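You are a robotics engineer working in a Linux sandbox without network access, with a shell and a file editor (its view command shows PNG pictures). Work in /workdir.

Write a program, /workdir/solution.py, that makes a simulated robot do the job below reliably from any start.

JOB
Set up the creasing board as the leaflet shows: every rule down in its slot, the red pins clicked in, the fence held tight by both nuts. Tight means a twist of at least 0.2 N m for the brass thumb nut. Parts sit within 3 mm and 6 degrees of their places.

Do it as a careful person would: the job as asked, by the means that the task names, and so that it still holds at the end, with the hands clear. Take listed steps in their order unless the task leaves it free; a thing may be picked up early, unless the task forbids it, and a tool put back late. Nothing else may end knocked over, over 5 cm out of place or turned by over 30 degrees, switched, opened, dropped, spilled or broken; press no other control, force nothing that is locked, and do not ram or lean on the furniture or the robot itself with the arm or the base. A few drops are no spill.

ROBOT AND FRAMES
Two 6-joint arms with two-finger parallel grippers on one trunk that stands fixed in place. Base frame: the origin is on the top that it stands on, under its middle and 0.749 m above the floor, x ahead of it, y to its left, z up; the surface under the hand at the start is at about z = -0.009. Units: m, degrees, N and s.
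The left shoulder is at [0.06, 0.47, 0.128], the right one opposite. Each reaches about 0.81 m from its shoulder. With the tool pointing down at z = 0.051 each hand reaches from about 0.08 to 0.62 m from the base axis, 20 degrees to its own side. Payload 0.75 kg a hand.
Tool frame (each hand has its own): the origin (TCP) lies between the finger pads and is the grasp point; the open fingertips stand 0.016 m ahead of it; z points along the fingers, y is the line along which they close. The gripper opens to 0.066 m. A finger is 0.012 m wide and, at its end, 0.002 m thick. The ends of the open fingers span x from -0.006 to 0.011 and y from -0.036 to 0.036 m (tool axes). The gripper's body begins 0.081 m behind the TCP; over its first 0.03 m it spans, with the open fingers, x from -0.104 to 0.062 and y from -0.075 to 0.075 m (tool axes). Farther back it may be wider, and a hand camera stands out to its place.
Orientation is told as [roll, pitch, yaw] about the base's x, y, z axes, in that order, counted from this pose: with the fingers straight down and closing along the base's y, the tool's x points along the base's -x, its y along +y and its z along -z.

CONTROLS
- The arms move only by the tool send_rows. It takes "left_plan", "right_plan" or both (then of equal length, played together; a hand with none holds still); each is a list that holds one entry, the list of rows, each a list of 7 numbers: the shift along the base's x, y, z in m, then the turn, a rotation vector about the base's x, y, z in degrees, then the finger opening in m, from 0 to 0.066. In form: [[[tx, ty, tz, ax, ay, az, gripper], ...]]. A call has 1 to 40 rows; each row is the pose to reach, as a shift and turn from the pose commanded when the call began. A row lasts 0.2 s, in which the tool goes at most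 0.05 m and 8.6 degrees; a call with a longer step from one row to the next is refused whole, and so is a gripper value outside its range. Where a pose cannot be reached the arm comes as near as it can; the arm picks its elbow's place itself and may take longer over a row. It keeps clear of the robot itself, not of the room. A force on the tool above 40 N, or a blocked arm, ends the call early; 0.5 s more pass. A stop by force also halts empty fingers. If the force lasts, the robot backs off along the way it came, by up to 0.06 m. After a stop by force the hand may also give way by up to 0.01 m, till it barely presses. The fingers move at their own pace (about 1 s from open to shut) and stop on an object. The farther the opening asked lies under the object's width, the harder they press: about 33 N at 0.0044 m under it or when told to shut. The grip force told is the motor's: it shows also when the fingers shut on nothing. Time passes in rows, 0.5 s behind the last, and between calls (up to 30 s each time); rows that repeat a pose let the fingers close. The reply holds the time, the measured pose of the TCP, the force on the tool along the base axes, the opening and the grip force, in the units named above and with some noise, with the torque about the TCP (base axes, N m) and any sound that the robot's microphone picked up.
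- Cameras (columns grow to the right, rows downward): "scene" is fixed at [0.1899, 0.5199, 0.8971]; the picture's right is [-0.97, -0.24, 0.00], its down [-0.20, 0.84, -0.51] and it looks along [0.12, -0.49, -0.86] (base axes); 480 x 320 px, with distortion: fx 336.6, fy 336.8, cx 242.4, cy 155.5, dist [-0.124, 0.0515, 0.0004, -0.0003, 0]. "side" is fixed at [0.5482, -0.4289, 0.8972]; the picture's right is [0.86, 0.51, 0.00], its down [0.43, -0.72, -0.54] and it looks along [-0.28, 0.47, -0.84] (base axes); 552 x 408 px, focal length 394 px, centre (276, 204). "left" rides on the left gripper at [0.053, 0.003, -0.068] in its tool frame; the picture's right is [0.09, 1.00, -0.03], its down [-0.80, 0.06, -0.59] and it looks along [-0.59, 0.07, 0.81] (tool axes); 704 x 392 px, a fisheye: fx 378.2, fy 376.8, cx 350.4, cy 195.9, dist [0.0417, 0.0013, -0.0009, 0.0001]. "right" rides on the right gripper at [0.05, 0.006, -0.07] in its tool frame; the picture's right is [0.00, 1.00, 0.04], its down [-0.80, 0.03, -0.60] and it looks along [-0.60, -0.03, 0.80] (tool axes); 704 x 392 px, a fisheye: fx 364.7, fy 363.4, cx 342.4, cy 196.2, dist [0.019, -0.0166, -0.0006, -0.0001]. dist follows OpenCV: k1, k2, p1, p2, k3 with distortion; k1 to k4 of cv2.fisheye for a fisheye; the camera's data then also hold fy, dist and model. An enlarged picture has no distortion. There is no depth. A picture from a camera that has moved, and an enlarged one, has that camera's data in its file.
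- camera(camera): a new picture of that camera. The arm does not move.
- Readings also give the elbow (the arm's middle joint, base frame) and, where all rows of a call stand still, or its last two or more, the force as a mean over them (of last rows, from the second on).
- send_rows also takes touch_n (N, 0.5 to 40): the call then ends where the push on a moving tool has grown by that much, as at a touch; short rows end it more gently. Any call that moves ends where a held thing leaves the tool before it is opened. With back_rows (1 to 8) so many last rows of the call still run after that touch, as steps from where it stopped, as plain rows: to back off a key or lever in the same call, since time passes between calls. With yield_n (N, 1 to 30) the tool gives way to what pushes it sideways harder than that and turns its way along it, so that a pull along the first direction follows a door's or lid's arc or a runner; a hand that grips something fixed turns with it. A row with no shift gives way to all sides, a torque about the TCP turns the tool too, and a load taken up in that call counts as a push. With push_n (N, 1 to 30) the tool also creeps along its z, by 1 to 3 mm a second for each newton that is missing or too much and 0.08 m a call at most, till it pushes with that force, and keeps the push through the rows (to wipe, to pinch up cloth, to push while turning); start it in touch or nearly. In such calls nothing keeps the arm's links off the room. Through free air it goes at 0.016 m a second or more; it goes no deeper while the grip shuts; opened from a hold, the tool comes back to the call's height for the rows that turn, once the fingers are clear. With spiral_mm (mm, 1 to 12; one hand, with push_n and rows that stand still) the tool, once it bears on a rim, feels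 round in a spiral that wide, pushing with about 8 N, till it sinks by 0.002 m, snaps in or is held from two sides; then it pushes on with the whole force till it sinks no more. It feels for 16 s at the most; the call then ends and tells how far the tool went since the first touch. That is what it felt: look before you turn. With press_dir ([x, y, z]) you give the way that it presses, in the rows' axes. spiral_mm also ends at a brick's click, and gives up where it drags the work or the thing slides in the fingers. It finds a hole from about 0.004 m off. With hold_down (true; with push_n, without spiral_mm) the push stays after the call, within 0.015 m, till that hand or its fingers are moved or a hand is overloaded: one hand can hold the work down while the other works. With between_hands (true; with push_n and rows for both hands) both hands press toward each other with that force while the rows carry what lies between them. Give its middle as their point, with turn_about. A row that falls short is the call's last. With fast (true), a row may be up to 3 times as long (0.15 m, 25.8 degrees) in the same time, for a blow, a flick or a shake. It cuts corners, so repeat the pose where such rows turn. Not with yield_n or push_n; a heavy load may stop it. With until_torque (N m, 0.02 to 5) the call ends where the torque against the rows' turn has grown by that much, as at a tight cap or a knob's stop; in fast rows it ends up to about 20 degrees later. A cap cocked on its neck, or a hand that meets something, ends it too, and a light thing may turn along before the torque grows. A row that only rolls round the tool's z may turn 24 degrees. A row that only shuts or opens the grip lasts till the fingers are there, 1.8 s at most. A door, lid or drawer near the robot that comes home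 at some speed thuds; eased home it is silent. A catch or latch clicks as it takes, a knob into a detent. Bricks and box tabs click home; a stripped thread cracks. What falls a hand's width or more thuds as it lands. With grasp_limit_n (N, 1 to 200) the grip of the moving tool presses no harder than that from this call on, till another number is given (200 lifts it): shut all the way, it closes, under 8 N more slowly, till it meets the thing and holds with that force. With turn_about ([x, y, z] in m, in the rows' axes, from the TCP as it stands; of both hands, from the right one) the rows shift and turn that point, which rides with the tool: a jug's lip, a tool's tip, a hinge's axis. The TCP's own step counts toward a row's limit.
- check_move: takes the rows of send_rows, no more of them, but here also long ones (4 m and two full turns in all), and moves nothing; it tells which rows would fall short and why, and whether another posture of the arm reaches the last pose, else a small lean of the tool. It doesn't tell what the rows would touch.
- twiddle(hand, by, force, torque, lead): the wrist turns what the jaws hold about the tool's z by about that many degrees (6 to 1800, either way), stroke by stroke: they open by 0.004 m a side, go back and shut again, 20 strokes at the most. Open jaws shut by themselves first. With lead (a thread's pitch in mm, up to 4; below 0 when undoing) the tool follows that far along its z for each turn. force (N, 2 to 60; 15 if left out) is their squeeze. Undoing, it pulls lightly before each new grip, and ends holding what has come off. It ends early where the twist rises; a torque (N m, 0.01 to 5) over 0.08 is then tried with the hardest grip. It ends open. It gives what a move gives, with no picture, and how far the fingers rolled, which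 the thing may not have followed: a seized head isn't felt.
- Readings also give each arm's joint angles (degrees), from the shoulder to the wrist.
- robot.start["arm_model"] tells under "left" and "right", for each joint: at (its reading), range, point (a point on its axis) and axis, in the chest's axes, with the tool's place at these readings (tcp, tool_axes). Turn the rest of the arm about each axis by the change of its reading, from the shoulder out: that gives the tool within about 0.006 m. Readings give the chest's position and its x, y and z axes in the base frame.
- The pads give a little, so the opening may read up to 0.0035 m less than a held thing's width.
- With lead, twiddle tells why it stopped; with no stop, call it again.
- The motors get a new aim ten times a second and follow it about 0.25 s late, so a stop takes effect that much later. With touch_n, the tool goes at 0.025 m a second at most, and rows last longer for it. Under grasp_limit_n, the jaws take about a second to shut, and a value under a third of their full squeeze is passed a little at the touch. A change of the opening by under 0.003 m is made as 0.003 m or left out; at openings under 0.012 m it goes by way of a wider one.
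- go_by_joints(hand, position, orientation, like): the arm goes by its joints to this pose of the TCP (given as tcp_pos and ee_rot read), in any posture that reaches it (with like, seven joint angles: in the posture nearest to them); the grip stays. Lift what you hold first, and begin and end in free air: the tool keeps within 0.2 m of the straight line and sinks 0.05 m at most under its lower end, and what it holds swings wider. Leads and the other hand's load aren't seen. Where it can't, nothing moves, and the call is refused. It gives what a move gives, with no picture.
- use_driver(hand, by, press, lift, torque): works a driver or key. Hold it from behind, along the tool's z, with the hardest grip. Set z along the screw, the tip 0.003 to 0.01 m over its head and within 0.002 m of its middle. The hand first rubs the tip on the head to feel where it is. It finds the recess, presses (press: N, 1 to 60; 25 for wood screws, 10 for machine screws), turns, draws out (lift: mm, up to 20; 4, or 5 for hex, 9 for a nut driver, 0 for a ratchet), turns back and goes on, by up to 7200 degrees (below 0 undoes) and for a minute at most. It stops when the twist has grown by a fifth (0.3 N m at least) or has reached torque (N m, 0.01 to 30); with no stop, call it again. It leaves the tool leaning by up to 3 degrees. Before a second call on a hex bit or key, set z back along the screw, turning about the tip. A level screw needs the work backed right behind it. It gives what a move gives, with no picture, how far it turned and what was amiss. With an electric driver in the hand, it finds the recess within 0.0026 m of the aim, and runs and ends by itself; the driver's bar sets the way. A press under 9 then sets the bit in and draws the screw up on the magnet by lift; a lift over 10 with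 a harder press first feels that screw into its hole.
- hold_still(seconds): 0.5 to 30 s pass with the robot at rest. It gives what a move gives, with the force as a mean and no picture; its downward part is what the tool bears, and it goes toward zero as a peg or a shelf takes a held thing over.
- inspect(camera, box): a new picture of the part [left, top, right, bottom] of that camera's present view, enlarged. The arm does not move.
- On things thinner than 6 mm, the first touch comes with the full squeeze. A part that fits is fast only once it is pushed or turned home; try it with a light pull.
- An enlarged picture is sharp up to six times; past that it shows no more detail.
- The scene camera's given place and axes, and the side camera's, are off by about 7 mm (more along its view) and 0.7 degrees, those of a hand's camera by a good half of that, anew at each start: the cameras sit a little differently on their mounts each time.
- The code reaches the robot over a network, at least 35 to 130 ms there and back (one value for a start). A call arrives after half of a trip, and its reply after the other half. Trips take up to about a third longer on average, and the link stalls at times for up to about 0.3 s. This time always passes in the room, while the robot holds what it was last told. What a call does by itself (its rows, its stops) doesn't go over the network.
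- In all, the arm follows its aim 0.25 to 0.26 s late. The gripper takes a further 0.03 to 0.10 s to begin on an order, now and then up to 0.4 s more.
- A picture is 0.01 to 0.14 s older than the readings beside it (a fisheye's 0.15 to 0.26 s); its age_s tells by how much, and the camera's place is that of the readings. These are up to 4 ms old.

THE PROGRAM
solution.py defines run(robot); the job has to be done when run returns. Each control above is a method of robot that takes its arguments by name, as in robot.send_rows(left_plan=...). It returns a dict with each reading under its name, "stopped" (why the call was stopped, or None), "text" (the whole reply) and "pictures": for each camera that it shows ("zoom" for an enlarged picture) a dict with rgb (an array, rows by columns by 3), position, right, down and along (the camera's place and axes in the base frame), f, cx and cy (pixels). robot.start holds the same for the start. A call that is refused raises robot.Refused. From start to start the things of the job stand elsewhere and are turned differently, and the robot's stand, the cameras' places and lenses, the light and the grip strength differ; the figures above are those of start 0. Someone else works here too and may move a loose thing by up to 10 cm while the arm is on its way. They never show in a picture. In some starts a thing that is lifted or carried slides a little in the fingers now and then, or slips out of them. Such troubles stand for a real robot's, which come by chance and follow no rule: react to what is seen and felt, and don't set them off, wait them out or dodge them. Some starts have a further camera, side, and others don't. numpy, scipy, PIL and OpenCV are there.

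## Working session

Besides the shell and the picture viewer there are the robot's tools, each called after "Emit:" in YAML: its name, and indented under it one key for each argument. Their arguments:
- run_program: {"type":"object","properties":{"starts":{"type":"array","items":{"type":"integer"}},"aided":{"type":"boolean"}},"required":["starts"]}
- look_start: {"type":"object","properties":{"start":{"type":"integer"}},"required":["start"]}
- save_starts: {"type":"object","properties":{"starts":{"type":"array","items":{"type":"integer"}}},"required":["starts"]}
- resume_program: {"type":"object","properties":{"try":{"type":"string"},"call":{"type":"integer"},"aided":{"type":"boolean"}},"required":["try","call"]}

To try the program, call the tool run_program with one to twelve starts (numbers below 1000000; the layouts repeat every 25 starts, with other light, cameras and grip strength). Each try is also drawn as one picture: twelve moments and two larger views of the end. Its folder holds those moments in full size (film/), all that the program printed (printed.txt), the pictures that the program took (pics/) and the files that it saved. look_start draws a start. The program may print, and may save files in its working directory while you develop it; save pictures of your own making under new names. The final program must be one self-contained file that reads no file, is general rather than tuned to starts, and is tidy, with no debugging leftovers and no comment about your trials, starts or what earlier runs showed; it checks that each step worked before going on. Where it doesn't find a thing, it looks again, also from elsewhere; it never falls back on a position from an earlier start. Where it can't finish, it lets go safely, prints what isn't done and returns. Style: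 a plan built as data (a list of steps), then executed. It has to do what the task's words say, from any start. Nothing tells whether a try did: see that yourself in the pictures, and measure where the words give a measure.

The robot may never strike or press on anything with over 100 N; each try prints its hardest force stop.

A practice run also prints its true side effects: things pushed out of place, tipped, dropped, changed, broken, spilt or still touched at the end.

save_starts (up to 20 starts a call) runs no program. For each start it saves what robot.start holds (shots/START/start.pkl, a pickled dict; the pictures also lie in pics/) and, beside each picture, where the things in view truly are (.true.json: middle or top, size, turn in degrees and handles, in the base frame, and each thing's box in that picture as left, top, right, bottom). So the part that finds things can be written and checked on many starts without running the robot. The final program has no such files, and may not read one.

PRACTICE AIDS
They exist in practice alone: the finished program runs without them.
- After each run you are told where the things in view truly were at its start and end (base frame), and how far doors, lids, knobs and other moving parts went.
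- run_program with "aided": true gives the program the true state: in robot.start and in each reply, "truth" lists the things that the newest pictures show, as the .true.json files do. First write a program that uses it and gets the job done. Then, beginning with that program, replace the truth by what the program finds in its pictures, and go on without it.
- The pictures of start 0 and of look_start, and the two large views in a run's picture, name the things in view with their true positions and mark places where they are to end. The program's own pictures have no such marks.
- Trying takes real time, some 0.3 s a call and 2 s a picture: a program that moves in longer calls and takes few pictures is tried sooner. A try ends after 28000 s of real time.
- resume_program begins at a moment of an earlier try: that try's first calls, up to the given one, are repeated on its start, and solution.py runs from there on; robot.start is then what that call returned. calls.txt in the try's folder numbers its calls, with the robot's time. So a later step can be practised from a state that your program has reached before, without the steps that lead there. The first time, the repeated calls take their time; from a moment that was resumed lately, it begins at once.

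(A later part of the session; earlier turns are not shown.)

```bash
cd /workdir && cat src/40_board.py src/45_parts.py src/50_calibration.py
```

```text
# ------------------------------------------------------------------- the board and the rule holder

BOARD_HALF = mm(135, 125, 0)
BOARD_HEIGHT = 0.018
CHAMFER = 0.00115
PIN_HOLES = [mm(-115, 20, 0), mm(-115, -60, 0)]
STUDS = [mm(-60, 102, 0), mm(60, 102, 0)]
STUD_HEIGHT = 0.027
LONG, MEDIUM, SHORT = 0.144, 0.090, 0.034
SLOTS = ([(LONG, flat(mm(0, y, 0), 0)) for y in (30, -70)]
         + [(MEDIUM, flat(mm(x, -20, 0), 90)) for x in (-75, 75)]
         + [(SHORT, flat(mm(x, y, 0), 90)) for x in (-75, 75) for y in (54, -94)])
HOLDER_HALF = mm(90, 85, 0)
HOLDER_HEIGHT = 0.016
HOLDER_SLOTS = [(length, flat(mm(x, y, 0), 0)) for length, x, y in (
    (LONG, 0, 68), (LONG, 0, 34), (MEDIUM, -30, 0), (MEDIUM, 30, -34),
    (SHORT, 60, 0), (SHORT, -60, -34), (SHORT, -40, -68), (SHORT, 40, -68))]
WORK_AREA = (-0.12, -0.62), (0.80, 0.66)


def block_edges(eye, half, step, height=None):
    """The outline of a block whose top is centred on the origin; given its height, with the near foot."""
    edges = [np.zeros((0, 9))]
    for normal in (X, Y, -X, -Y):
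        middle, span = normal * half, 0.94 * np.cross(Z, normal) * half
        if eye @ normal > norm(middle):
            if height is None:
                continue
            middle = middle - height * Z
        edges.append(segment(middle - span, middle + span, -normal, max(int(2 * norm(span) / step), 6)))
    return np.vstack(edges)


def board_edges(eye):
    edges = [ring(hole - CHAMFER * Z, 0.0031, 1, 12) for hole in PIN_HOLES]
    for length, slot in SLOTS:
        along, across, _, middle = slot[:3].T
        middle = middle - CHAMFER * Z
        for side in (-1, 1):
            wall, span = middle + side * 0.0012 * across, (length / 2 - 0.0016) * along
            end = middle + side * (length / 2 + 0.0004) * along
            edges += [segment(wall - span, wall + span, side * across, int(length / 0.007) + 3),
                      segment(end - MM * across, end + MM * across, side * along, 1)]
    edges = np.vstack(edges)
    sight = eye - edges[:, :3]
    edges = edges[(sight * edges[:, 6:]).sum(1) < 0.75 * sight[:, 2]]
    return np.vstack([edges, block_edges(eye, BOARD_HALF, 0.009)])


def holder_edges(eye):
    return block_edges(eye, HOLDER_HALF, 0.006, HOLDER_HEIGHT)


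def is_wood(colours):
    red, green, blue = np.moveaxis(colours + 5, -1, 0)
    return (red > 1.25 * blue) & (red > green) & (green > 1.03 * blue) & (green > 0.45 * red)


def match_wooden(picture, height, half, lines, area=WORK_AREA):
    """The likeliest pose of a wooden block with dark lines, (length, pose) each, on its top."""
    cell = 0.003
    points = grid(*area, cell / 2) + height * Z
    colours, seen = picture.sample(points)
    wood = cv2.morphologyEx((is_wood(colours) & seen).astype(np.uint8), cv2.MORPH_CLOSE, np.ones((11, 11)))
    ground = cv2.morphologyEx(colours[..., 0], cv2.MORPH_CLOSE, np.ones((11, 11)))
    dark = np.clip(3 * (ground - colours[..., 0]) / (ground + 20) - 0.3, 0, 1) * wood
    cues = np.dstack([(2.0 * wood - 1) * seen, cv2.GaussianBlur(dark, (0, 0), 2.5)]).astype(np.float32)[::2, ::2]
    size = int(norm(half) / cell) + 5
    around = grid([-size] * 2, [size + 1] * 2, 1) * cell
    beyond = (abs(around) - half)[..., :2].max(-1)
    marks = sum((abs(apply(inv(pose), around)) <= [length / 2, cell, 1]).all(-1) for length, pose in lines)
    template = np.dstack([0.2 * (beyond < 0) - np.sign(beyond) * (abs(beyond) < 0.012), 10.0 * marks])
    best = (-np.inf, None)
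    for yaw in range(0, 360, 4):
        turned = cv2.warpAffine(template.astype(np.float32), cv2.getRotationMatrix2D((size, size), yaw, 1), None)
        _, score, _, (column, row) = cv2.minMaxLoc(cv2.matchTemplate(cues, turned, cv2.TM_CCORR))
        if score > best[0]:
            best = score, flat(points[2 * (row + size), 2 * (column + size)], yaw)
    return best[1]


def find_board(picture, height, leeway):
    """The board's fit in a picture that may show it anywhere, or None."""
    guess = match_wooden(picture, height, BOARD_HALF, SLOTS)
    fits = [fit_edges([picture], woodiness, board_edges, guess @ flip, leeway, (18, 12, 8, 5, 3, 2.5))
            for flip in (np.eye(4), flat(mm(0, -40, 0), 180))]
    best = max(fits, key=lambda fit: fit.matched)
    dbg('find_board', [(f.matched, round(f.support, 2)) for f in fits], best.pose[:3, 3] * 1000, heading(best.pose[:3, 0]), tilt(best.pose))
    return best if best.matched > 130 and best.support > 0.85 else None


@dataclass(eq=False)
class Block:
    """A slotted wooden block. Its frame lies in the middle of its top."""
    name: str
    half: np.ndarray
    slots: list
    edges: object
    pose: np.ndarray

    def covers(self, point, margin=0.0):
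        return bool((abs(apply(inv(self.pose), point)) - self.half)[:2].max() < margin)

    def top(self):
        return apply(self.pose, corners(-self.half, self.half))
# --------------------------------------------------------------------------------- the loose parts

UPRIGHT, ON_SIDE, ON_HEAD = np.eye(4), turn(X, 90), turn(X, 180)


def polygon(radius, z, sides=20, x=0):
    """The corners of a level, regular polygon with a side towards y; measures in millimetres."""
    angles = (np.arange(sides) + 0.5) * 2 * np.pi / sides
    return MM * np.c_[x + radius * np.sin(angles), radius * np.cos(angles), np.full(sides, z)]


def rectangle(half_x, half_y, z):
    return np.array([mm(x * half_x, y * half_y, z) for x, y in ((1, 1), (-1, 1), (-1, -1), (1, -1))])


def loop_edges(loop):
    return np.vstack([segment(start, end, unit(loop.mean(0) - (start + end) / 2), int(np.sqrt(norm(end - start) / 0.0007)))
                      for start, end in zip(loop, np.roll(loop, -1, 0))])


@dataclass(eq=False)
class Hold:
    """A way to hold a part: the tool's pose in the part's frame, and how awkward that is.

    A hold from the side cannot set the part in its place; it names where the other hand takes over.
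    """
    tool: np.ndarray
    width: float
    cost: float
    handover: np.ndarray = None


def holds(pads, width, leans, cost=0.0, handover=None):
    """The holds that have the middle of the finger pads at this pose and lean about the closing line."""
    return [Hold(pads @ turn(Y, lean) @ shift(-PAD), width * MM, cost, handover) for lean in leans]


@dataclass(eq=False)
class Kind:
    """A kind of part. Its frame stands upright in the middle of its bulk, as the part is to end."""
    name: str
    solids: list
    rims: list
    shade: object
    least_shade: float
    period: int
    flips: list
    holds: list

    def __post_init__(self):
        self.radius = norm(np.vstack(self.solids), axis=1).max()
        self.top = self.rims[0][0, 2]
        self.symmetries = [turn(Z, yaw) @ flip for flip in self.flips for yaw in range(0, 360, self.period)]

    def at(self, pose):
        return [apply(pose, solid) for solid in self.solids]

    def edges(self, eye):
        """The silhouette, and the rims of the end face that is turned to the eye."""
        ahead = unit(-eye)
        axes = np.linalg.svd(ahead[None])[2][1:]

        def flatten(points):
            return np.float32(1000 * (points - eye) @ axes.T / ((points - eye) @ ahead)[:, None])

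        loops = [solid[cv2.convexHull(flatten(solid), returnPoints=False)[:, 0]] for solid in self.solids]
        edges = np.vstack([loop_edges(loop) for loop in loops])
        inside = [[cv2.pointPolygonTest(hull, point, True) for point in flatten(edges[:, :3])] for hull in map(flatten, loops)]
        rims = [loop_edges(rim) for rim in self.rims if (eye[2] - rim[0, 2]) * np.sign(rim[0, 2]) > 0.2 * norm(eye)]
        return np.vstack([edges[np.max(inside, 0) < 0.1]] + rims)

    def top_edges(self, eye):
        """The edges that still show when the lower half is sunk in a slot or hole."""
        edges = self.edges(eye)
        return edges[edges[:, 2] * np.sign(eye[2]) > 0]

    def mask(self, picture, pose):
        return np.any([picture.silhouette(solid) for solid in self.at(pose)], 0) & (picture.hidden == 0)


LEANS = (0, -8, 8, -15, 15, -22, 22, -30, 30)
SLIGHT_LEANS = (0, -10, 10)


def rule_kind(name, length):
    rims = [rectangle(length / 2 / MM, 1, z) for z in (12, -12)]
    ways = holds(hand(mm(0, 0, 6.5), 0), 2, LEANS)
    for yaw in (0, 180):
        ways += holds(ON_SIDE @ hand(mm(-10, 0, 4), yaw), 24, [0], 30, mm(9, 0, 6.5))
    return Kind(name, [np.vstack(rims)], rims, steeliness, 0, 180, [UPRIGHT, ON_HEAD], ways)


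def pin_kind():
    rims = [polygon(6.5, 10), polygon(7, -10)]
    head = np.vstack(rims + [polygon(7, 9)])
    shank = np.vstack([polygon(3, -10, 12), polygon(3, -17.5, 12), polygon(1.8, -20, 12)])
    ways = holds(hand(mm(0, 0, 3.5), 0), 14, LEANS)
    for yaw in (0, 180):
        ways += holds(shift(mm(0, 0, -5)) @ turn(Y, 90) @ hand(mm(0, 0, 0), yaw), 14, SLIGHT_LEANS, 30, mm(0, 0, 3.5))
    return Kind("red pin", [head, shank], rims, redness, 20, 15, [UPRIGHT], ways)


def nut_kind():
    rims = [polygon(radius, z, 12) for radius in (13.5, 3.35) for z in (7, -7)]
    ways = holds(hand(mm(-3, 0, 0.5), 0), 26, LEANS)
    for yaw in (0, 180):
        ways += holds(shift(mm(0, 0, -3)) @ turn(Y, 90) @ hand(mm(0, 0, 0), yaw), 26, [0], 30, mm(0, 0, 0.5))
    return Kind("thumb nut", [np.vstack(rims[:2])], rims, brassiness, 30, 30, [UPRIGHT, ON_HEAD], ways)


def fence_kind():
    rims = [rectangle(100, 12, z) for z in (9, -9)] + [polygon(4.4, z, 12, x) for x in (-60, 60) for z in (9, -9)]
    ways = [way for x in (0, -20, 20, -40, 40) for way in holds(hand(mm(x, 0, 1), 0), 24, LEANS, abs(x))]
    for yaw in (0, 180):
        ways += holds(ON_SIDE @ hand(mm(-12, 0, 3), yaw), 18, SLIGHT_LEANS, 30, mm(12, 0, 1))
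    return Kind("fence", [np.vstack(rims[:2])], rims, blueness, 17, 180, [UPRIGHT, ON_HEAD], ways)


RULES = {LONG: rule_kind("long rule", LONG), MEDIUM: rule_kind("medium rule", MEDIUM), SHORT: rule_kind("short rule", SHORT)}
PIN, NUT, FENCE = pin_kind(), nut_kind(), fence_kind()


def fit_part(pictures, model, guess, leeway):
    start = likeliest(pictures, model, guess, leeway)
    return fit_edges(pictures, any_colour, model, guess, leeway, (5, 4, 4), start)


def blob_at(picture, kind, point):
    """The mask of the patch of the part's colour that lies nearest to a point, or None."""
    shade = picture.channel(kind.shade) * (picture.hidden == 0)
    scale = picture.focal / norm(point - picture.eye)
    shade = cv2.GaussianBlur(shade, (0, 0), 0.0003 * scale)
    near = picture.silhouette(point + polygon(kind.radius / MM + 8, 0)) > 0
    if near.sum() < 50:
        return None
    low, high = np.percentile(shade[near], [25, 96])
    count, labels = cv2.connectedComponents(np.uint8(shade > max((max(low, 0) + high) / 2, 0.8 * kind.least_shade)))
    share = np.bincount(labels[near], minlength=count)[1:]
    return labels == 1 + share.argmax() if share.size and share.max() > (0.007 * scale) ** 2 else None


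def middle_of(pictures, masks):
    """The point at which the lines of sight through the masks' middles come nearest."""
    rays = [picture.ray(np.argwhere(mask).mean(0)[::-1]) for picture, mask in zip(pictures, masks)]
    across = [np.eye(3) - np.outer(ray, ray) for ray in rays]
    return np.linalg.solve(sum(across), sum(plane @ picture.eye for plane, picture in zip(across, pictures)))


def pose_from_stereo(pictures, kind, point):
    """The pose of the coloured part that two pictures show near a point, or None."""
    blobs = [blob_at(picture, kind, point) for picture in pictures]
    if any(blob is None for blob in blobs):
        return None

    def overlap(pose):
        masks = [kind.mask(picture, pose) for picture in pictures]
        return np.mean([np.count_nonzero(mask & blob) / np.count_nonzero(mask | blob) for mask, blob in zip(masks, blobs)])

    middle, fits = middle_of(pictures, blobs), []
    for rest, period in ((UPRIGHT, kind.period), (ON_SIDE, 360 // len(kind.flips))):
        guess = max((flat(middle, yaw) @ rest for yaw in range(0, period, 6)), key=overlap)
        for _ in range(4):
            masks = [kind.mask(picture, guess) for picture in pictures]
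            if all(mask.any() for mask in masks):
                guess = shift(middle - middle_of(pictures, masks)) @ guess
        swing = np.degrees(0.003 / kind.radius)
        fits.append(fit_part(pictures, kind.edges, guess, spread(1.5, 1.5, min(swing, 3), swing)))
    scores = [overlap(fit.pose) + fit.support for fit in fits]
    best = fits[np.argmax(scores)]
    dbg('stereo', kind.name, np.array(scores), best.support, best.pose[:3, 3] * 1000, 'tilt', tilt(best.pose))
    return best.pose if overlap(best.pose) > 0.68 and max(scores) > 1.15 else None
# ------------------------------------------------------------------------------------- calibration

ERROR_SPREAD = np.r_[mm(5, 5, 5), 0.3, 0.3, 0.3, 0.7, 0.5, 0.5, 3, 3, 3, mm(3, 3, 7), 0.5, 0.5, 0.5]
ERROR_PROBE = 0.01
# Hand poses counted along the way from the shoulder to the board: back, aside, height, yaw, lean, roll.
CALIBRATION_VIEWS = [(0.26, 0.10, 0.13, -20, -28, 0), (0.20, -0.08, 0.24, 20, -15, 0),
                     (0.08, 0.00, 0.24, 60, 15, 20), (0.04, 0.00, 0.14, 150, 0, 0),
                     (0.00, -0.04, 0.11, 80, 0, 0), (0.03, 0.00, 0.11, 0, 0, 0),
                     (0.08, 0.00, 0.24, -60, 15, -20), (0.04, 0.00, 0.14, -150, 0, 0),
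                     (0.00, 0.04, 0.11, -80, 0, 0)]


class Calibration:
    """Least squares for the errors of the arms (stand, joint zeros, camera bracket) and the board's pose."""

    def __init__(self, arms, board):
        self.arms = arms
        self.prior = np.r_[np.zeros(18 * len(arms)), board[:3, 3], heading(board[:3, 0])]
        self.scale = np.r_[np.tile(ERROR_SPREAD, len(arms)), 0.1, 0.1, 0.05, 20]
        self.state = self.prior.copy()
        self.sightings = []

    def board(self, state=None):
        state = self.state if state is None else state
        return flat(state[-4:-1], state[-1])

    def add(self, arm, picture, fit, fingers=False):
        floor = spread(0.1, 0.1, 0.15, 0.15) if fingers else spread(0.15, 0.15, 0.05, 0.05)
        covariance = inv(fit.information + np.diag(spread(50, 50, 20, 20) ** -2)) + np.diag(floor ** 2)
        root, seen = inv(np.linalg.cholesky(covariance)), inv(fit.pose) @ picture.pose
        own, joints = 18 * self.arms.index(arm) + np.arange(18), picture.joints

        def residual(state):
            tool = np.eye(4) if fingers else inv(arm.tool_at(joints, state[own])) @ self.board(state)
            return root @ untwist(seen @ inv(arm.bracket(state[own])) @ tool)

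        self.sightings.append((residual, np.r_[own, -4:0]))
        return self.solve()

    def solve(self):
        """Updates the arms and tells how badly the worst sighting fits, in standard deviations."""
        probes = np.diag(self.scale * ERROR_PROBE)
        for _ in range(3):
            normal, gradient, worst = np.eye(len(self.state)), (self.state - self.prior) / self.scale, 0.0
            for residual, columns in self.sightings:
                value = residual(self.state)
                slopes = np.zeros((6, len(self.state)))
                for column in columns:
                    slopes[:, column] = (residual(self.state + probes[column])
                                         - residual(self.state - probes[column])) / (2 * ERROR_PROBE)
                normal += slopes.T @ slopes
                gradient += slopes.T @ value
                worst = max(worst, norm(value))
            self.state = self.state - self.scale * np.linalg.solve(normal, gradient)
        for arm, errors in zip(self.arms, self.state[:-4].reshape(-1, 18)):
            arm.errors = errors
        return worst


def first_sight_of_board(arm):
    for x, y, yaw in ((0.30, 0.12, 0), (0.26, 0.04, -60), (0.34, 0.10, -150), (0.30, 0.28, 0)):
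        arm.move(hand([x, y * arm.mirror, 0.28], yaw * arm.mirror))
        picture = arm.look()
        fit = find_board(picture, BOARD_HEIGHT, spread(30, 30, 6, 6))
        if fit:
            return picture, fit
    raise Trouble(f"the {arm.side} camera does not find the board")


def calibration_poses(arm, board):
    bearing = board[:3, 3] - arm.chain.shoulder
    over = flat(arm.chain.shoulder * [1, 1, 0], heading(bearing)) @ shift(min(norm(bearing[:2]) - 0.03, 0.52) * X)
    side = arm.mirror
    for back, aside, height, yaw, lean, roll in CALIBRATION_VIEWS:
        position = apply(over, [-back, aside * side, board[2, 3] + height])
        position[0] = np.clip(position[0], 0.21, 0.36)
        pose = hand(position, heading(bearing) + yaw * side, lean, roll * side)
        if arm.reaches(pose):
            yield pose


def calibrate(arms):
    """Calibrates both arms and gives the board's pose."""
    calibration = None
    for arm in arms:
        picture, fit = first_sight_of_board(arm)
        arm.measure_stiction()
        calibration = calibration or Calibration(arms, fit.pose)
        calibration.add(arm, picture, fit)
        for pose in calibration_poses(arm, calibration.board()):
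            arm.move(pose)
            picture = arm.look(calibration.board()[:3, 3], 0.19)
            fit = fit_edges([picture], woodiness, board_edges, calibration.board(), spread(15, 15, 3, 3), (16, 10, 5, 3, 2.5))
            dbg('view', arm.side, fit.matched, fit.support, six(untwist(inv(calibration.board()) @ fit.pose)))
            if fit.support < 0.85 or fit.matched < 50:
                fit = find_board(picture, calibration.board()[2, 3], spread(30, 30, 6, 6))
            if fit and calibration.add(arm, picture, fit) > 9:
                raise Trouble("the board moved while the arms were being calibrated")
        for opening in (0.03, OPEN):
            arm.grip(opening)
            picture = arm.look(arm.pose[:3, 3], 0.06)
            picture.hidden[:] = 0
            fit = fit_edges([picture], brightness, lambda eye: finger_edges(arm.width), picture.pose @ inv(arm.bracket()),
                            spread(2, 2, 1, 1), (12, 8, 4, 2.5))
            dbg('fingers', arm.side, fit.matched, fit.support, six(untwist(arm.bracket() @ inv(picture.pose) @ fit.pose)))
            if fit.support > 0.6:
                w = calibration.add(arm, picture, fit, fingers=True)
                dbg('worst', w)
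        dbg('errors', six(arm.errors[:6]), arm.errors[6:12], six(arm.errors[12:]), calibration.state[-4:] * [1000, 1000, 1000, 1])
        arm.finger_margin = 3
        arm.move(shift(0.08 * Z) @ arm.pose)
        arm.park()
    note(errors=[a.errors for a in arms], board=calibration.board(), mounts=[a.mount for a in arms])
    return calibration.board()
```

```bash
cd /workdir && cat src/60_bench.py src/90_plan.py
```

```text
# --------------------------------------------------------------------------------------- the bench

CRUISE = 0.10
CLUTTER = 0.05
LEAFLET_SLOPE = 1.9
LEAFLET_ZONE = grid((0.39, -0.6), (0.80, 0.7), 0.005)
SURVEY = [(0.27, 0.17, 0), (0.38, 0.20, 0), (0.24, 0.20, -165), (0.30, 0.36, 0),
          (0.30, 0.04, -80), (0.50, 0.33, 0), (0.12, 0.16, -90), (0.30, 0.40, 130)]
FINGER_POINTS = corners(mm(-10, -30, -20), mm(10, 30, 10))
BODY_POINTS = np.vstack([corners(mm(x, -y, -150), mm(x, y, z)) for x, y, z in (
    (75, 22, -58), (55, 45, -70), (25, 75, -81), (-25, 75, -81), (-65, 45, -81), (-104, 25, -81), (-130, 25, -110))])


@dataclass(eq=False)
class Place:
    """Where a part sits in the board's frame, and how far above that it first meets the board."""
    kind: Kind
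    pose: np.ndarray
    entry: float = 0.0


class Bench:
    """What is known of the bench, with the means to move about over it and to look at it."""

    def __init__(self, robot):
        self.arms = [Arm(robot, side) for side in ("left", "right")]
        self.board = self.holder = None
        self.table = 0.0
        self.leaflet_foot = np.ones(LEAFLET_ZONE.shape[1])
        self.filled = []
        self.last_seen = {}

    def survey(self):
        for arm in self.arms[::-1]:
            arm.park()
        self.board = Block("board", BOARD_HALF, SLOTS, board_edges, calibrate(self.arms))
        self.table = self.board.pose[2, 3] - BOARD_HEIGHT
        self.holder = Block("rule holder", HOLDER_HALF, HOLDER_SLOTS, holder_edges, None)
        pictures = []
        for arm, y in zip(self.arms[::-1], (-0.12, 0.26)):
            self.travel(arm, hand([0.30, y, 0.26], 0, -18))
            pictures.append(arm.look())
        self.map_leaflet(pictures)

    def map_leaflet(self, pictures):
        """Finds, for each y, the x at which the foot of a standing leaflet begins."""
        paper, bare = np.zeros((2, *LEAFLET_ZONE.shape[:2]), bool)
        for picture in pictures:
            hues = picture.channel(chroma)
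            ground, seen = picture.read(hues, picture.project(grid((0.2, -0.5), (0.5, 0.6), 0.005) + self.table * Z))
            ground = ground[seen]
            ground = np.median(ground[ground[:, 0] > np.percentile(ground[:, 0], 60)], 0)
            found, seen = picture.read(hues, picture.project(LEAFLET_ZONE + self.table * Z))
            loss = ground[0] - found[..., 0]
            bare |= seen & (loss < 2.5)
            paper |= seen & (loss > 2.5) & (found[..., 1] < ground[1] + 20)
        paper = ndimage.binary_opening(paper & ~bare, np.ones((2, 5)))
        ahead = ndimage.uniform_filter(paper * 1.0, (21, 3), origin=(-10, 0))
        self.leaflet_foot = ndimage.minimum_filter(np.where(paper & (ahead > 0.5), LEAFLET_ZONE[..., 0], 1.0).min(0), 9)
        note(paper=paper, foot=self.leaflet_foot)

    def other(self, arm):
        return self.arms[arm is self.arms[0]]

    def room(self, pose):
        """How far a hand at this pose keeps from the leaflet, the robot's trunk and what lies about."""
        points = apply(pose, np.vstack([BODY_POINTS, FINGER_POINTS]))
        heights = points[:, 2] - self.table
        trunk = norm(points[:, :2], axis=1) - np.where(heights < 0.115, 0.062, 0.04)
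        beyond = points[:, 0] - np.interp(points[:, 1], LEAFLET_ZONE[0, :, 1], self.leaflet_foot)
        leaflet = (heights - LEAFLET_SLOPE * beyond) / np.hypot(1, LEAFLET_SLOPE)
        return min(trunk.min(), leaflet.min(), heights[:len(BODY_POINTS)].min() - CLUTTER + 0.02)

    def travel(self, arm, goal, alone=True):
        """Takes the hand to the goal over everything on the bench and round the leaflet and the trunk."""
        if alone:
            self.park(self.other(arm))
        start, end = arm.joints, arm.joints_for(goal)
        here, there = arm.pose[:3, 3], goal[:3, 3]
        legs = int(max(norm((there - here)[:2]) / 0.1, abs(end - start).max() / 25) + 0.85)
        refuge = np.array([0.24, 0.18 * arm.mirror, max(here[2], there[2], 0.2)])
        way = []
        for share in np.linspace(0, 1, legs + 1) if legs else ():
            pose = arm.tool_at(start + share * (end - start))
            pose[:3, 3] = np.maximum(here + share * (there - here), [-1, -1, self.table + CRUISE])
            for _ in range(30):
                if arm.reaches(pose, -4) and self.room(pose) > 0.02:
                    way.append(pose)
                    break
                pose[:3, 3] += 0.006 * unit(refuge - pose[:3, 3])
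        arm.move(*way, goal)

    def park(self, arm):
        if not arm.parked:
            arm.opening = arm.opening if arm.load else OPEN
            self.travel(arm, hand(PARKING * [1, arm.mirror, 1], -20 * arm.mirror, 5), alone=False)
            arm.park()

    def vantage(self, arm, target, distance, sidestep):
        """A pose from which, and from a sidestep to either side of which, the camera sees the target."""
        bearing = heading(target - arm.chain.shoulder)
        options = [(abs(lean) + abs(yaw) / 6, hand(target, bearing + yaw, lean) @ shift([-0.025, 0, -distance]))
                   for yaw in range(-150, 151, 30) for lean in (0, -8, 8, -16, 16, -24, 24, -32, 32, -40)]
        for _, pose in sorted(options, key=lambda option: option[0]):
            ends = [shift(side * sidestep) @ pose for side in (-1, 1)]
            if all(arm.reaches(end, 2) and self.room(end) > 0.025 for end in ends):
                return pose
        raise Trouble(f"the {arm.side} camera cannot get a view")

    def nearest_arm(self, point):
        """The arm to look at a point with; one that is already out is preferred."""
        return min(self.arms, key=lambda arm: max(norm(point - arm.chain.shoulder), 0.62) + 0.01 * arm.parked)

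    def view(self, arm, target, distance, size, sidestep=0 * X):
        """One picture of the target, or with a sidestep two."""
        pose, pictures = self.vantage(arm, target, distance, sidestep), []
        arm.opening = arm.opening if arm.load else OPEN
        for side in (-1, 1) if sidestep.any() else (0,):
            self.travel(arm, shift(side * sidestep) @ pose)
            pictures.append(arm.look(target, size))
        return pictures

    def stereo(self, kind, point, across=None):
        arm = self.nearest_arm(point)
        across = unit(np.cross(Z, point - arm.chain.shoulder)) if across is None else across
        return self.view(arm, point, 0.09 + 1.1 * kind.radius, 0.05 + kind.radius, 0.045 * across)

    def wide_views(self, first):
        """Pictures of the whole bench, one at a time."""
        for arm in (first, self.other(first)):
            for x, y, yaw in SURVEY:
                pose = hand([x, y * arm.mirror, 0.26], yaw * arm.mirror, 5)
                if arm.reaches(pose) and self.room(pose) > 0.025:
                    arm.opening = arm.opening if arm.load else OPEN
                    self.travel(arm, pose)
                    yield arm.look()

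    def fit_block(self, block, picture, guess, leeway, reaches):
        if block is self.board:
            solids = [solid for place in self.filled for solid in place.kind.at(guess @ place.pose)]
        else:
            solids = [self.board.top()]
        return fit_edges([picture.without(solids)], woodiness, block.edges, guess, leeway, reaches)

    def track(self, block, picture):
        """Brings a block's pose up to date from a picture; false if it is no longer about there."""
        fit = self.fit_block(block, picture, block.pose, spread(3, 0.3, 0.05, 1), (12, 7, 4, 2.5))
        dbg('track', block.name, fit.matched, fit.support, six(difference(fit.pose, block.pose)))
        if fit.support < 0.7 or fit.matched < 15:
            return False
        block.pose = flat(fit.pose[:3, 3], heading(fit.pose[:3, 0]))
        return True

    def rediscover(self, block, picture):
        height = self.table + (BOARD_HEIGHT if block is self.board else HOLDER_HEIGHT)
        guess = match_wooden(picture.without([] if block is self.board else [self.board.top()]), height, block.half, block.slots)
        if block.pose is not None and guess[:3, 0] @ block.pose[:3, 0] < 0:
            guess = guess @ turn(Z, 180)
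        fit = self.fit_block(block, picture, guess, spread(10, 0.3, 0.05, 4), (18, 12, 8, 5, 3, 2.5))
        dbg('rediscover', block.name, fit.matched, fit.support, fit.pose[:3, 3] * 1000, heading(fit.pose[:3, 0]))
        if fit.support > 0.65 and fit.matched > 35:
            block.pose = flat(fit.pose[:3, 3], heading(fit.pose[:3, 0]))
            return True
        return False

    def locate(self, block, arm=None):
        """Looks where the block is now: first where it was, then all over the bench."""
        wide_views = self.wide_views(arm or self.arms[0])
        for _ in range(4):
            if block.pose is not None:
                middle = block.pose[:3, 3]
                picture, = self.view(arm or self.nearest_arm(middle), middle, 1.1 * norm(block.half), norm(block.half) + 0.04)
                if self.track(block, picture):
                    return
                if self.rediscover(block, picture):
                    continue
            if not any(self.rediscover(block, picture) for picture in wide_views):
                break
        raise Trouble(f"the {block.name} is not to be found")

    def at_rest(self, kind, pose):
        """Takes the small errors out of the pose of a part that lies or stands on a level surface."""
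        axes = np.vstack([np.eye(3), -np.eye(3)] + [symmetry[:3, 1] for symmetry in kind.symmetries])
        up = max(axes @ pose[:3, :3].T, key=lambda axis: axis[2])
        if up[2] < np.cos(np.radians(7) * min(1, 0.03 / kind.radius)):
            return pose
        level = twist(np.r_[0, 0, 0, np.degrees(np.cross(up, Z))]) @ pose
        level[:3, 3] = pose[:3, 3]
        bottom = np.vstack(kind.at(level))[:, 2].min() - self.table
        gap = min((bottom - height for height in (0, 0.008, BOARD_HEIGHT)), key=abs)
        return lifted(level, -gap) if abs(gap) < 0.003 else level

    def leads(self, picture, kind):
        """The points at which a wide picture shows something of the part's colour and size."""
        mask = np.uint8((picture.channel(kind.shade) > 1.2 * kind.least_shade) & (picture.hidden == 0))
        count, _, stats, middles = cv2.connectedComponentsWithStats(cv2.morphologyEx(mask, cv2.MORPH_OPEN, np.ones((3, 3))))
        leads = []
        for area, middle in zip(stats[1:, cv2.CC_STAT_AREA], middles[1:]):
            ray = picture.ray(middle)
            point = picture.eye + ray * (self.table + 0.012 - picture.eye[2]) / min(ray[2], -0.01)
            if ray[2] > -0.5 or point[0] > np.interp(point[1], LEAFLET_ZONE[0, :, 1], self.leaflet_foot) + 0.03:
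                continue
            expected = np.count_nonzero(picture.silhouette(np.vstack(kind.at(shift(point)))))
            misfit = abs(np.log(area / (expected + 1)))
            if misfit < 0.9 and not self.is_filled(kind, picture, middle):
                leads.append((misfit, point))
        dbg('leads', kind.name, [(round(m, 2), p * 1000) for m, p in leads])
        return [point for _, point in sorted(leads, key=lambda lead: lead[0])]

    def is_filled(self, kind, picture, pixel):
        """Whether the pixel shows a part of this kind that is in its place already."""
        return any(norm(np.cross((self.board.pose @ place.pose)[:3, 3] - picture.eye, picture.ray(pixel))) < 0.012
                   for place in self.filled if place.kind is kind)

    def find_coloured(self, kind):
        points = (point for picture in self.wide_views(self.arms[1]) for point in self.leads(picture, kind))
        refuted = []
        for point in itertools.chain([self.last_seen.pop(kind)] if kind in self.last_seen else [], points):
            if all(norm(point - other) > 0.015 for other in refuted):
                pictures = self.stereo(kind, point)
                pose = pose_from_stereo(pictures, kind, point)
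                if pose is not None and not self.is_filled(kind, pictures[0], pictures[0].project(pose[:3, 3])):
                    return self.at_rest(kind, pose), pictures
                refuted.append(point)
        raise Trouble(f"no loose {kind.name} is to be seen")

    def examine(self, kind, pose, leeway):
        """The pose of a part that stands half sunk about where it is expected, or None."""
        pictures = self.stereo(kind, pose[:3, 3], pose[:3, 1])
        fit = fit_part(pictures, kind.top_edges, pose, leeway)
        note(examine=kind.name, pose=pose, fit=fit.pose, support=fit.support)
        dbg('examine', kind.name, fit.matched, fit.support, six(untwist(inv(pose) @ fit.pose)))
        return fit.pose if fit.support > 0.3 else None

    def find_rule(self, kind):
        if kind in self.last_seen:
            return self.last_seen.pop(kind), []
        self.locate(self.holder)
        for length, slot in self.stock:
            if RULES[length] is kind:
                self.stock = [row for row in self.stock if row[1] is not slot]
                pose = self.holder.pose @ lifted(slot, 0.003)
                self.examine(kind, pose, np.r_[mm(0.5, 1, 0.5), 3, 0.2, 0.3])
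                return pose, []
        raise Trouble(f"no loose {kind.name} is to be seen")

    stock = HOLDER_SLOTS

    def find(self, kind):
        """The pose of a part of this kind that is not yet in its place, and pictures of it."""
        return self.find_rule(kind) if kind in RULES.values() else self.find_coloured(kind)
# ---------------------------------------------------------------------------------------- the plan

@dataclass
class Step:
    name: str
    place: Place
    finish: object


def make_plan(bench):
    """The leaflet's steps. Among equal parts, the place farthest from the rule holder's side comes first."""
    def distance(place):
        return -norm((bench.board.pose @ place.pose)[:3, 3] - bench.arms[0].chain.shoulder)

    stages = [([place for place in RULE_PLACES if place.kind is RULES[length]], set_down) for length in (LONG, MEDIUM, SHORT)]
    stages += [(PIN_PLACES, click_in), ([FENCE_PLACE], set_down), (NUT_PLACES, screw_tight)]
    return [Step(f"{place.kind.name} {number} of {len(places)}", place, finish)
            for places, finish in stages for number, place in enumerate(sorted(places, key=distance), 1)]


def run(robot):
    bench = Bench(robot)
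    bench.survey()
    for step in make_plan(bench):
        for attempt in range(2):
            dbg('STEP', step.name, attempt)
            try:
                install(bench, step.place, step.finish)
                bench.filled.append(step.place)
                bench.locate(bench.board)
                bench.examine(step.place.kind, bench.board.pose @ step.place.pose, np.r_[mm(0.7, 1, 2), 2, 1, 8 if step.place.kind is NUT else 0.5])
                break
            except (Trouble, robot.Refused) as trouble:
                dbg('TROUBLE', trouble)
                for arm in bench.arms:
                    if not arm.parked:
                        arm.look()
                        arm.grip(arm.width + 0.014 if arm.width < 0.04 else OPEN)
                        arm.load = None
                        arm.move(arm.pose @ shift(-0.03 * Z))
                for arm in bench.arms:
                    bench.park(arm)
                if step.place.kind in RULES.values():
                    break
    for arm in bench.arms:
        bench.park(arm)
```

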